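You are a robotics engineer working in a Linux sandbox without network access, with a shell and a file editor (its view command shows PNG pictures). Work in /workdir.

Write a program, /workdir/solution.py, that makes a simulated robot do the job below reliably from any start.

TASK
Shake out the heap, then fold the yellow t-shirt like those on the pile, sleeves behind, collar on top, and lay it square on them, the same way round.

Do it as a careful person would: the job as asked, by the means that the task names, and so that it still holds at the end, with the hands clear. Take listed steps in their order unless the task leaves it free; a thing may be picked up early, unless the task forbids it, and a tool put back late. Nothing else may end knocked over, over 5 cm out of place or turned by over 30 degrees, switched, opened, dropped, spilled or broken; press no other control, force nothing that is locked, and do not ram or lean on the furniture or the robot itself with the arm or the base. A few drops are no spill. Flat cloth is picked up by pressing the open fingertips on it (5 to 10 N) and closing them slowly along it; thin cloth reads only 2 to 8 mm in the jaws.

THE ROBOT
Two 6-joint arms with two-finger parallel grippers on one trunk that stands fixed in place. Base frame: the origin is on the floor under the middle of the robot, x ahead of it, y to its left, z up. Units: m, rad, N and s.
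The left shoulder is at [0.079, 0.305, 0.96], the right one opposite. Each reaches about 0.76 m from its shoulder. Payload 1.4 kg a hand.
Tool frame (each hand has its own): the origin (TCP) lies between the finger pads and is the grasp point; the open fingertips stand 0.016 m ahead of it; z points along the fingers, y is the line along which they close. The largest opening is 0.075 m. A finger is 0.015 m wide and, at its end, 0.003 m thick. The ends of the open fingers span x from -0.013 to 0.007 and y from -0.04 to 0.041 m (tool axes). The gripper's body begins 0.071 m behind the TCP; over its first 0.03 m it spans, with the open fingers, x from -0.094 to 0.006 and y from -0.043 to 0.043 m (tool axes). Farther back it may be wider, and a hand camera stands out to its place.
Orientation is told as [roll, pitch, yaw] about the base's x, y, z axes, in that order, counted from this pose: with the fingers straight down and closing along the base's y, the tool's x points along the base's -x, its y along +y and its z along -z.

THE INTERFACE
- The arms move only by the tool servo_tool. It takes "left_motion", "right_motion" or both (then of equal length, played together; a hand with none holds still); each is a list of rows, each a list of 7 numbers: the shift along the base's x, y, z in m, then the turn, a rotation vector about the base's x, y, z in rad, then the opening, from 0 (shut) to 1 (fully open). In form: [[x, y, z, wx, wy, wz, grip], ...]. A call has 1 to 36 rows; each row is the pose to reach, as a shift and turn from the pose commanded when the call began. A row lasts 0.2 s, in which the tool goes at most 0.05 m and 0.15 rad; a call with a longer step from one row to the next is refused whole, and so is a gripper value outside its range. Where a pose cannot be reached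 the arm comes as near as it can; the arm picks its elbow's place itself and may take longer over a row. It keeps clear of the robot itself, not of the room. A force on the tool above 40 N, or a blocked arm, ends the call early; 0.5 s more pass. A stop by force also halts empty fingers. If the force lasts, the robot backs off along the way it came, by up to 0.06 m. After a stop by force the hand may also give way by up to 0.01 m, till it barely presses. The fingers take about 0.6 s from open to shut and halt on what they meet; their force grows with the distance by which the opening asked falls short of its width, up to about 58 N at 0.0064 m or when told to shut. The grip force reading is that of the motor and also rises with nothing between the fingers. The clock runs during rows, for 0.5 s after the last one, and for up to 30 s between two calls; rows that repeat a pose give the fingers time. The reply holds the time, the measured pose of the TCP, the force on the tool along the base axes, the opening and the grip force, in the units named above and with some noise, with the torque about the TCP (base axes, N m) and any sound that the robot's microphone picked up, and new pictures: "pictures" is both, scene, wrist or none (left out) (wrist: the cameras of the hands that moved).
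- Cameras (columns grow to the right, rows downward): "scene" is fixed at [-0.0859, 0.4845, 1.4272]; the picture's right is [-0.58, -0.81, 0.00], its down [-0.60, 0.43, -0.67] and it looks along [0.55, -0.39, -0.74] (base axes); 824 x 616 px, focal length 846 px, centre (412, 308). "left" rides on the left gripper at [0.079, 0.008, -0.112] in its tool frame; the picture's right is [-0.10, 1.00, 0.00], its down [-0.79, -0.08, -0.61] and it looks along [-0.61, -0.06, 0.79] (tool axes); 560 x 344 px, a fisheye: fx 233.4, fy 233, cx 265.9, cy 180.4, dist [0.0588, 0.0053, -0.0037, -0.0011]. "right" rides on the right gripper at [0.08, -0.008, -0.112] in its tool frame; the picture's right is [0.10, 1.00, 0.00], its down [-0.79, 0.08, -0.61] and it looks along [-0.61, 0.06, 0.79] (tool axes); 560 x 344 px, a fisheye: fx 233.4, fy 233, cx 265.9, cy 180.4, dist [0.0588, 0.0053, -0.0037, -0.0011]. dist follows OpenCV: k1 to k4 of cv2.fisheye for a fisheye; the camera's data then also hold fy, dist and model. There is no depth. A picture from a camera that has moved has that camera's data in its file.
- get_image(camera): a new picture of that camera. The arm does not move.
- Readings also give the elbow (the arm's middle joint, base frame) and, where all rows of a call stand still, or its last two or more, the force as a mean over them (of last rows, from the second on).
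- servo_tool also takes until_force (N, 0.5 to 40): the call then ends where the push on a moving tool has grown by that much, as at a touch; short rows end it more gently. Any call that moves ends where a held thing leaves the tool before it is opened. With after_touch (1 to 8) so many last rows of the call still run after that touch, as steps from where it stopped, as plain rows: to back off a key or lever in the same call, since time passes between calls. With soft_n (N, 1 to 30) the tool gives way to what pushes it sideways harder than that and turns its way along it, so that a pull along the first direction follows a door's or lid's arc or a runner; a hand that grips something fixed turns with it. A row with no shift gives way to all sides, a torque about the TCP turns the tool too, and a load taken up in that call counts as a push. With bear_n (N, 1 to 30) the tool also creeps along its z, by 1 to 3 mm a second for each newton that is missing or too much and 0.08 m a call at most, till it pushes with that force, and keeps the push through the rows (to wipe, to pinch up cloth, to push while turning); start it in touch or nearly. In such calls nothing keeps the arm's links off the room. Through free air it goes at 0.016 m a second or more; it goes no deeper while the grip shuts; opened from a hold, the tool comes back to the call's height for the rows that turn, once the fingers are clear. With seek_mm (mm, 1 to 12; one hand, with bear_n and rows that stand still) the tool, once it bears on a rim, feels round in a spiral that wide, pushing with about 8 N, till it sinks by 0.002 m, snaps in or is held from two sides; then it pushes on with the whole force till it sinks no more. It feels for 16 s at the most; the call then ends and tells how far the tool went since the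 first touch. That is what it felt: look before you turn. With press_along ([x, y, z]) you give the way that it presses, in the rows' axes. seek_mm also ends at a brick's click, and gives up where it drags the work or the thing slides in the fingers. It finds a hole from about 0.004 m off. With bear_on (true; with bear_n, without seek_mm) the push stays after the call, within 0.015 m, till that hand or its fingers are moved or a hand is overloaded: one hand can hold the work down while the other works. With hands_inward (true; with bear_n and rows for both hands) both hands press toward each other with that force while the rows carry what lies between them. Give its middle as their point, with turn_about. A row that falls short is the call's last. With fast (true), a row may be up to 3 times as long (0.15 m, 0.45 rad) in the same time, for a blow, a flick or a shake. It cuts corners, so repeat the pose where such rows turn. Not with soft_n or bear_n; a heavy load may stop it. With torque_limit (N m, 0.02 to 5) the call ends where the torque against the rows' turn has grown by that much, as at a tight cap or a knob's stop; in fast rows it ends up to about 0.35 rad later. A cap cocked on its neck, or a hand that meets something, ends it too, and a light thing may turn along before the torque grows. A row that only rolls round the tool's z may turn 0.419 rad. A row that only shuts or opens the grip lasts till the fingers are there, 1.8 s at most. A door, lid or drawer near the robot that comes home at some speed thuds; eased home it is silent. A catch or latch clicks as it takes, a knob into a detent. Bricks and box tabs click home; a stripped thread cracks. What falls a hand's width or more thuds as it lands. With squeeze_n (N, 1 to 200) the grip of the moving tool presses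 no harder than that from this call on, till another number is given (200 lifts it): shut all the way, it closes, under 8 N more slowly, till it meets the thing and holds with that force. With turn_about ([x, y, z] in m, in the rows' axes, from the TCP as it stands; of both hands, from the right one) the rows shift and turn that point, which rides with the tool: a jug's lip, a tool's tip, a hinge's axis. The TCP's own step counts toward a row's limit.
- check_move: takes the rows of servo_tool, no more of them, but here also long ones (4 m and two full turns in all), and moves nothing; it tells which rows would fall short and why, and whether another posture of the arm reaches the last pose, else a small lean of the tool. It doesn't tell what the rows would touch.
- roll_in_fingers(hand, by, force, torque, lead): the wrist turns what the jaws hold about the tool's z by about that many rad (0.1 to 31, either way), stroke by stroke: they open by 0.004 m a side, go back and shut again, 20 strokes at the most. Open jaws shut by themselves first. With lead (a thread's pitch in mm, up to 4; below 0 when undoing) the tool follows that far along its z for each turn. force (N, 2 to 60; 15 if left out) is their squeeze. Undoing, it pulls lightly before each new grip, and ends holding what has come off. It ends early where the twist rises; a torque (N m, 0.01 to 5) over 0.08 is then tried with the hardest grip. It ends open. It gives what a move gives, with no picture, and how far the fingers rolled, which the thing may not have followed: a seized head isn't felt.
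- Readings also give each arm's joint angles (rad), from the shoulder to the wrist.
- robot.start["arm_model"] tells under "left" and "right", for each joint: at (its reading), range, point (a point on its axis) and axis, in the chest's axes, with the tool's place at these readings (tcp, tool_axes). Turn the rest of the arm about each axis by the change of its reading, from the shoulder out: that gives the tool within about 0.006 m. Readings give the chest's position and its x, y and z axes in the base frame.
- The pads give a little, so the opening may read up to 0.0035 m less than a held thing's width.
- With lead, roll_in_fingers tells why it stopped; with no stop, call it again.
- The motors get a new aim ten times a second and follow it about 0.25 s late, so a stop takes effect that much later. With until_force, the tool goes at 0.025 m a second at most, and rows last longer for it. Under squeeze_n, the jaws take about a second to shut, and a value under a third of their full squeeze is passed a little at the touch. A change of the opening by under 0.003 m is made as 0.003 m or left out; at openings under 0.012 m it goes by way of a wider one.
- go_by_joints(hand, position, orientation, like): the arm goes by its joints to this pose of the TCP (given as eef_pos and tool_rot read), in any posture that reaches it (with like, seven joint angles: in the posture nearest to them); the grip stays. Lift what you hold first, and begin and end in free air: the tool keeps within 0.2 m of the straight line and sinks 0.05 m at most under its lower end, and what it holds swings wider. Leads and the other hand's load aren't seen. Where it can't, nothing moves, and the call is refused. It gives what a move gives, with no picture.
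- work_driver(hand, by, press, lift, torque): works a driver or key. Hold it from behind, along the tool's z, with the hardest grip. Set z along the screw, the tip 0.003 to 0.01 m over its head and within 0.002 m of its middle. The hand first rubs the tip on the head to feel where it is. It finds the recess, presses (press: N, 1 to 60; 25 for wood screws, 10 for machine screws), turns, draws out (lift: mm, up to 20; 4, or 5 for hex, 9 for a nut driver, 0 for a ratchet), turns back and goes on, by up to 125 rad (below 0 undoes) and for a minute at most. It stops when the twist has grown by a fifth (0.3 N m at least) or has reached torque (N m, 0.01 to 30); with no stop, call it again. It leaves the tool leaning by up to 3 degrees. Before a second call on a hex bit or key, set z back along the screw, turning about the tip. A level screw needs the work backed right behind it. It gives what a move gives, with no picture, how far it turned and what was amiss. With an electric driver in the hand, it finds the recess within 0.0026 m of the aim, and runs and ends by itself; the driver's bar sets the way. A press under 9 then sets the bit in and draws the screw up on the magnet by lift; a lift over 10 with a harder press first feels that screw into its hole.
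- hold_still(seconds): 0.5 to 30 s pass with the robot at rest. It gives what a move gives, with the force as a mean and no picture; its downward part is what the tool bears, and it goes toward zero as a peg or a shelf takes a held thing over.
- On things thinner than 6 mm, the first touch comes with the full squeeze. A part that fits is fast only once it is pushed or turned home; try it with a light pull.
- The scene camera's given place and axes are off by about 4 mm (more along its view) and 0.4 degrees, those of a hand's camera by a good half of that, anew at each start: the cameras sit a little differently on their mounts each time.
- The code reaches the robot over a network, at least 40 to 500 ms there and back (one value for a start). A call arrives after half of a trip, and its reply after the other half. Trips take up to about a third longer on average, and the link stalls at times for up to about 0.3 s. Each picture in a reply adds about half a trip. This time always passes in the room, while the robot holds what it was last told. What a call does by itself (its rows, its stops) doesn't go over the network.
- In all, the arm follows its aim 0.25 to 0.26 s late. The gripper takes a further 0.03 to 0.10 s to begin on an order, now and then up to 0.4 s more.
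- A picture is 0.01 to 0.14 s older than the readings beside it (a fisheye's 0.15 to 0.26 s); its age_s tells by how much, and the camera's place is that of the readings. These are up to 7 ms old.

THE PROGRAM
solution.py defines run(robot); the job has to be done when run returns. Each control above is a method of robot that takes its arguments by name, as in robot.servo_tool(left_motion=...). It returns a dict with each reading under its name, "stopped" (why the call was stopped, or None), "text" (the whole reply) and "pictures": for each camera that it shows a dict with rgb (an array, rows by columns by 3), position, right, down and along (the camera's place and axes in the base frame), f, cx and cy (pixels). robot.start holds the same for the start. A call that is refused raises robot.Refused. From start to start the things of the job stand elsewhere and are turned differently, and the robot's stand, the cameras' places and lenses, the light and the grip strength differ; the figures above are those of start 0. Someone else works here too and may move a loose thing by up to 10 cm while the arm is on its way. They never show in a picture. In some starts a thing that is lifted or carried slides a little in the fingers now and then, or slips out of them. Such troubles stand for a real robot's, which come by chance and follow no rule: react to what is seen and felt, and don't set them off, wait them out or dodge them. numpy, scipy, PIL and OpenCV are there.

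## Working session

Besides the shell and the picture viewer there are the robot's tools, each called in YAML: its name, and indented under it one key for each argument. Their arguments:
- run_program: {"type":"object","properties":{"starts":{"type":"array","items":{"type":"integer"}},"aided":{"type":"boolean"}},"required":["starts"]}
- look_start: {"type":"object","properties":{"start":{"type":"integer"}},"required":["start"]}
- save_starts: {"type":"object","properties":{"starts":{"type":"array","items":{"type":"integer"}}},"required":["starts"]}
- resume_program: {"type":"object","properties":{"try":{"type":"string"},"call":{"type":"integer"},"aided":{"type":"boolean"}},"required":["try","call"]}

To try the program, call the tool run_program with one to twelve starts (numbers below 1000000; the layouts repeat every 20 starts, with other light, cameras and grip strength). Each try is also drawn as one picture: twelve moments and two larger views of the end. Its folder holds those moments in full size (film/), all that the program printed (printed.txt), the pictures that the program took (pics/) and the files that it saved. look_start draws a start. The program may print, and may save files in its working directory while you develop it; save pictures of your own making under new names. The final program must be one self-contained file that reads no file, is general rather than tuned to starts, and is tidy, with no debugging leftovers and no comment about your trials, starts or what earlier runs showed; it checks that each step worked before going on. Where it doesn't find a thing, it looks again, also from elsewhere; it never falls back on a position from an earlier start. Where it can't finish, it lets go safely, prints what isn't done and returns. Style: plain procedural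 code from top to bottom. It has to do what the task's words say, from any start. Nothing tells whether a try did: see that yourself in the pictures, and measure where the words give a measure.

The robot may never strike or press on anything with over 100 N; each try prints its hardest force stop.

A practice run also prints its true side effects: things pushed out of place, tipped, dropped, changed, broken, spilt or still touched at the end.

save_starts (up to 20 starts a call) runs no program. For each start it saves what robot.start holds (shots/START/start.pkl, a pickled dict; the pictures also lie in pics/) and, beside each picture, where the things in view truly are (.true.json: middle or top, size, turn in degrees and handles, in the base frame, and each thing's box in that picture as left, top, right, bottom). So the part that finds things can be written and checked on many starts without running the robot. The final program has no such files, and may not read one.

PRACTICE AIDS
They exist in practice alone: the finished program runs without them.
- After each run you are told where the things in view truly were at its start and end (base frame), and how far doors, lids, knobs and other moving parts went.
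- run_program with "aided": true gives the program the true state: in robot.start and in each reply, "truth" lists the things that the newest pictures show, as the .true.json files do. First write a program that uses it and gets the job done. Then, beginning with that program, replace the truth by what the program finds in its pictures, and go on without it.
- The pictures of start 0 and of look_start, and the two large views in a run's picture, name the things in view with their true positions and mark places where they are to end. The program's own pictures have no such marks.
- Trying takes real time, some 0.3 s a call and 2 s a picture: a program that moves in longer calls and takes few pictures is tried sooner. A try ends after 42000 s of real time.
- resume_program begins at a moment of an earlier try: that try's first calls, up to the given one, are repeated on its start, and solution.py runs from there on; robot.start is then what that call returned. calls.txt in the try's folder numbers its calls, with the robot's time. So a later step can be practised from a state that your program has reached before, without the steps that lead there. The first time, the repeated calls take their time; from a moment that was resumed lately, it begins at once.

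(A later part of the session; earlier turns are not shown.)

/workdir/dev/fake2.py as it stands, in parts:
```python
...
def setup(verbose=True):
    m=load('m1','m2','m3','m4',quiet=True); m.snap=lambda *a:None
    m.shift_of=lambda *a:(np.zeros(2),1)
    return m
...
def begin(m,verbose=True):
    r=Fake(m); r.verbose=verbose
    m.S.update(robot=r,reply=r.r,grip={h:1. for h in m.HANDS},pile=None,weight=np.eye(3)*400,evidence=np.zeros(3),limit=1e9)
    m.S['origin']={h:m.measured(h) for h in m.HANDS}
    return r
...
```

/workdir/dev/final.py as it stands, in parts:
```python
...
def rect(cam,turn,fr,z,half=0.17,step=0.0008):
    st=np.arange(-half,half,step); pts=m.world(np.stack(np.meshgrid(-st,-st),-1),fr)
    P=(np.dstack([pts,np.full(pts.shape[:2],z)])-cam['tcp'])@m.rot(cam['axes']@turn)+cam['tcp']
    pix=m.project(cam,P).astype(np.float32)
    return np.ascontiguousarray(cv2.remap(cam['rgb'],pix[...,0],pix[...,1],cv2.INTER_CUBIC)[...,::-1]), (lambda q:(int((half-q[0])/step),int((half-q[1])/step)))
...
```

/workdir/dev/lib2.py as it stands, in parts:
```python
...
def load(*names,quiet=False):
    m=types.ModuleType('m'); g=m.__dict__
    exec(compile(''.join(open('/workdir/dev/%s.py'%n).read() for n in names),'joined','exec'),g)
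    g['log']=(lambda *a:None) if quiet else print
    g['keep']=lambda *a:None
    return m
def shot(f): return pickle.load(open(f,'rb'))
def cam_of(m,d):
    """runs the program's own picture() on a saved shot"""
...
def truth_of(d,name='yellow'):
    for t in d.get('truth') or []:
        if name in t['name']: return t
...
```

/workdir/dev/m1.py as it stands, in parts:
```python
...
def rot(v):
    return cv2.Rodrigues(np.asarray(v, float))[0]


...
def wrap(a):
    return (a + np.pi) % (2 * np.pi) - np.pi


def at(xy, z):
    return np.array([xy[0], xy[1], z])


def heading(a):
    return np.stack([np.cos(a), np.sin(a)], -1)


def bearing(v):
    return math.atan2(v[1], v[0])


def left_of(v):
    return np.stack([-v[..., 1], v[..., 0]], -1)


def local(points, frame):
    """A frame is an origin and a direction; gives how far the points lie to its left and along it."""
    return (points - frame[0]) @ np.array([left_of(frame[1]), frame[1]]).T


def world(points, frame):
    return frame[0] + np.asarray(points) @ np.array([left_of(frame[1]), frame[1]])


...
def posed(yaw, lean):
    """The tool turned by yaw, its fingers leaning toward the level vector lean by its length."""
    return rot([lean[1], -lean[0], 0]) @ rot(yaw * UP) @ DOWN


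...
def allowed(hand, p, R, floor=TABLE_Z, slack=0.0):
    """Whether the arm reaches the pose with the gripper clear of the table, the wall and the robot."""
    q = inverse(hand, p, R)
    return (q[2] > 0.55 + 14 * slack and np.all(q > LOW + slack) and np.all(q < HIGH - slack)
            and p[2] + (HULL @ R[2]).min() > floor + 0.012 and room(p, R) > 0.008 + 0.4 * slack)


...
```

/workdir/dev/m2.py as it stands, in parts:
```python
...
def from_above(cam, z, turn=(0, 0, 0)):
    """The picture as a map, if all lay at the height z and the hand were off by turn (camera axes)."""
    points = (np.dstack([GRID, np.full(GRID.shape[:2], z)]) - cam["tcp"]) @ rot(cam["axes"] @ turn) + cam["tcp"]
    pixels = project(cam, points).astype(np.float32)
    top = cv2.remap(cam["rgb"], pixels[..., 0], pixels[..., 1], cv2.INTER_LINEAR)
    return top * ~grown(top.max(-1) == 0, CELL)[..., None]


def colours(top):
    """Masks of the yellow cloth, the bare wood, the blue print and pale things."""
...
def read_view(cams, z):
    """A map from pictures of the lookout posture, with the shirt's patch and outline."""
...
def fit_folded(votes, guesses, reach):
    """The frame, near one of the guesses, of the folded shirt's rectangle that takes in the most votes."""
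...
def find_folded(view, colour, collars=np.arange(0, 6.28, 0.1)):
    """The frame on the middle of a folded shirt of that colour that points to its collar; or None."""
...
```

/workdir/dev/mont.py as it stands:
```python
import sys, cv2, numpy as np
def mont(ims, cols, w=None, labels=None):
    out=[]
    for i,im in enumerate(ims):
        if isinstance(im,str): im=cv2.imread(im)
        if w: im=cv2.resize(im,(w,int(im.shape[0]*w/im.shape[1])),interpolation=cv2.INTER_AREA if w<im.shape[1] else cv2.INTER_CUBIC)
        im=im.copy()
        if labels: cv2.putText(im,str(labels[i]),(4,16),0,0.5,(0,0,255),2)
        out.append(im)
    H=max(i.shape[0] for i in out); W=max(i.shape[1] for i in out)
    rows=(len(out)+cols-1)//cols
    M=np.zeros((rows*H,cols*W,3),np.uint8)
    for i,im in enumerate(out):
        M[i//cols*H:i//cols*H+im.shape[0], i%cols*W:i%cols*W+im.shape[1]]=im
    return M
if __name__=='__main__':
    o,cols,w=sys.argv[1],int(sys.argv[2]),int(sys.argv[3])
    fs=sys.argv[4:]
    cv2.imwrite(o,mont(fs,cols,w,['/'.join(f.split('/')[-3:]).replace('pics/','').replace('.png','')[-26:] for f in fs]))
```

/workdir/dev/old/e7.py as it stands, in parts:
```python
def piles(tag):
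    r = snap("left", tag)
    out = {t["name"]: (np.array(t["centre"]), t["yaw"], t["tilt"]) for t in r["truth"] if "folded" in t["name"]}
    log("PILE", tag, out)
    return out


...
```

```bash
cd /workdir; cat > /tmp/t23.py <<'E'
import sys,time; sys.path.insert(0,'/workdir/dev')
from fake2 import *
m=setup(); r=begin(m,False)
P=pickle.load(open('/tmp/piles.pkl','rb'))
pts=[(-0.01,0.205),(0,0.18),(0.07,0.155),(0.125,0.115),(0.165,0.07),(0.182,0.028)]
print(pts)
for k,t in P.items():
    pile=(np.array(t['centre'][:2]),m.heading(np.radians(t['yaw']+90))); out=[]
    for gone,h in pts:
        best=[]
        for b in (0.1,0.4,0.7):
          f=9
          for l in np.arange(-0.7,0.8,0.05):
            R=m.rot(m.at(-b*m.left_of(pile[1]),0))@m.posed(m.bearing(pile[1])+np.pi/2,l*m.left_of(pile[1]))
            if m.allowed('left',m.at(m.world([-0.03,0.1145-gone],pile),m.PILE_Z+h)-0.016*R[:,2],R,slack=0.005): f=l; break
          best.append(-100*f if f<9 else -99)
        out.append('%3.0f %3.0f %3.0f'%tuple(best))
    print('%2d %2d'%(k,t['yaw']+90),' | '.join(out))
E
python3 /tmp/t23.py
```

```text
[(-0.01, 0.205), (0, 0.18), (0.07, 0.155), (0.125, 0.115), (0.165, 0.07), (0.182, 0.028)]
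 0 47  15  55  70 |  30  60  70 |  50  70  70 |  70  70  70 |  70  70  70 |  70  70  70
 1 30  -0  25  40 |  15  35  45 |  30  40  45 |  45  50  50 |  60  60  55 |  70  70  65
 2 43  15  40  55 |  25  50  60 |  40  55  55 |  60  65  60 |  70  70  70 |  70  70  70
 3 42   5  35  45 |  20  40  50 |  35  45  50 |  50  55  55 |  65  70  65 |  70  70  70
 4 68  15  70  70 |  45  70  70 |  70  70  70 |  70  70  70 |  70  70  70 |  70  70  70
 5 33  -0  20  35 |  10  30  40 |  25  35  40 |  40  45  40 |  55  55  45 |  60  60  55
 6 64 -10  45  70 |  10  55  70 |  45  70  70 |  65  70  70 |  70  70  70 |  70  70  70
 7 32  -5  25  45 |  10  35  50 |  25  40  50 |  45  50  55 |  60  60  60 |  70  70  65
 8 18  -0  20  35 |  10  30  40 |  25  35  35 |  40  40  40 |  50  50  45 |  60  60  50
10 50  15  55  70 |  30  60  70 |  50  70  70 |  70  70  70 |  70  70  70 |  70  70  70
11 46   5  50  70 |  25  60  70 |  50  70  70 |  70  70  70 |  70  70  70 |  70  70  70
12 39  10  30  40 |  20  35  45 |  30  40  45 |  45  50  45 |  60  60  55 |  70  70  60
13 37  -5  25  45 |  10  35  50 |  25  40  50 |  45  50  55 |  55  60  60 |  70  70  65
14 68 -35  50  70 |  -0  60  70 |  45  70  70 |  70  70  70 |  70  70  70 |  70  70  70
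15 63 -25  40  70 |  -0  50  70 |  35  65  70 |  60  70  70 |  70  70  70 |  70  70  70
16 50  10  50  70 |  30  60  70 |  50  70  70 |  70  70  70 |  70  70  70 |  70  70  70
17 67  30  70  70 |  50  70  70 |  70  70  70 |  70  70  70 |  70  70  70 |  70  70 -99
18 58  -0  50  70 |  20  55  70 |  45  65  70 |  65  70  70 |  70  70  70 |  70  70  70
19 15  15  30  35 |  25  35  40 |  35  40  35 |  50  50  40 |  65  60  50 |  70  70  60
```

```bash
cd /workdir; cat > /tmp/t24.py <<'E'
import sys; sys.path.insert(0,'/workdir/dev')
from lib2 import *
import final
m=final.m; ims=[]; names=[]
for r in sorted(glob.glob('runs/028*')):
    fs=sorted(glob.glob(r+'/shot_*_pileclose.pkl'))
    if not fs: continue
    dp=shot(sorted(glob.glob(r+'/shot_*_left_pile.pkl'))[-1])
    pile=m.find_folded(m.read_view([cam_of(m,dp)],m.PILE_Z-0.01),'pale')
    d=shot(fs[-1]); cam=cam_of(m,d)
    close=m.colours(m.from_above(cam,m.PILE_Z-0.008))
    sc,fr=m.fit_folded((close['pale']|close['blue'])*1.0-close['wood'],[pile],0.04)
    t=truth_of(d,'white') or d['pile']; b=truth_of(d,'blue')
    tf=(np.array(t['centre'][:2]),m.heading(np.radians(t['yaw']+90)))
    last=shot(sorted(glob.glob(r+'/shot_*_flipped.pkl'))[-1]); y=truth_of(last)
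    print(r[-2:],'far',m.local(pile[0],tf).round(3),'%.2f'%m.wrap(m.bearing(pile[1])-m.bearing(tf[1])),'close',m.local(fr[0],tf).round(3),'blue',b and m.local(np.array(b['centre'][:2]),tf).round(3),'yellow',m.local(np.array(y['centre'][:2]),tf).round(3),'neck',m.local(np.array(y['neck'][:2]),tf).round(3),y['top_z'], t.get('size'))
    im,P=final.rect(cam,np.zeros(3),fr,m.PILE_Z-0.008,0.17,0.001); cv2.rectangle(im,P((0.0945,0.1145)),P((-0.0945,-0.1145)),(0,0,255),1); ims.append(im); names.append(r[-2:])
d=shot('runs/039_start40/shot_003_319_left_flipped.pkl'); cam=cam_of(m,d); v=m.read_view([cam],0.755); fr=m.find_folded(v,'yellow')
im,P=final.rect(cam,d['eps'],fr,0.755,0.17,0.001); cv2.rectangle(im,P((0.0945,0.1145)),P((-0.0945,-0.1145)),(0,0,255),1); ims.append(im); names.append('039 launch')
cv2.imwrite('/workdir/view/a.png',mont(ims,5,None,names))
print(y)
E
python3 /tmp/t24.py
```

```text
25 far [ 0.026 -0.014] -0.01 close [ 0.03  -0.018] blue [0.001 0.01 ] yellow [ 0.017 -0.01 ] neck [0.009 0.094] 0.82 [0.189, 0.229, 0.021]
28 far [ 0.018 -0.006] -0.01 close [ 0.024 -0.004] blue [0.007 0.007] yellow [ 0.019 -0.009] neck [0.026 0.11 ] 0.827 [0.189, 0.229, 0.021]
32 far [ 0.028 -0.021] 0.01 close [ 0.034 -0.031] blue [-0.    0.01] yellow [-0.007 -0.03 ] neck [-0.003  0.09 ] 0.831 [0.189, 0.229, 0.021]
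33 far [ 0.047 -0.011] 0.01 close [ 0.057 -0.009] blue [-0.003  0.01 ] yellow [ 0.006 -0.001] neck [0.024 0.092] 0.826 [0.189, 0.229, 0.021]
36 far [ 0.016 -0.006] 0.01 close [ 0.016 -0.006] blue [0.007 0.013] yellow [-0.012 -0.036] neck [-0.061  0.076] 0.857 [0.189, 0.229, 0.021]
40 far [ 0.005 -0.005] -0.00 close [ 0.011 -0.005] blue [0.005 0.011] yellow [-0.002 -0.015] neck [-0.023  0.091] 0.838 [0.189, 0.229, 0.021]
41 far [ 0.031 -0.016] -0.01 close [ 0.037 -0.02 ] blue [0.003 0.01 ] yellow [-0.002 -0.026] neck [-0.011  0.072] 0.83 [0.189, 0.229, 0.021]
42 far [-0.014  0.003] -0.02 close [-0.012  0.001] blue [0.002 0.01 ] yellow [ 0.017 -0.002] neck [-0.009  0.097] 0.824 [0.189, 0.229, 0.021]
43 far [ 0.025 -0.012] -0.02 close [ 0.031 -0.01 ] blue [0.001 0.01 ] yellow [ 0.011 -0.017] neck [-0.021  0.104] 0.828 [0.189, 0.229, 0.021]
{'name': 'yellow t-shirt', 'centre': [-0.02, 0.591, 0.796], 'corners': [[-0.061, 0.462, 0.794], [0.124, 0.552, 0.776], [0.008, 0.741, 0.786], [-0.14, 0.62, 0.805]], 'top_z': 0.828, 'own_corners': [[0.014, 0.69, 0.785], [0.04, 0.606, 0.795], [0.027, 0.567, 0.792], [0.052, 0.643, 0.785]], 'lies_open': 0.31, 'neck': [0.091, 0.648, 0.783]}
```

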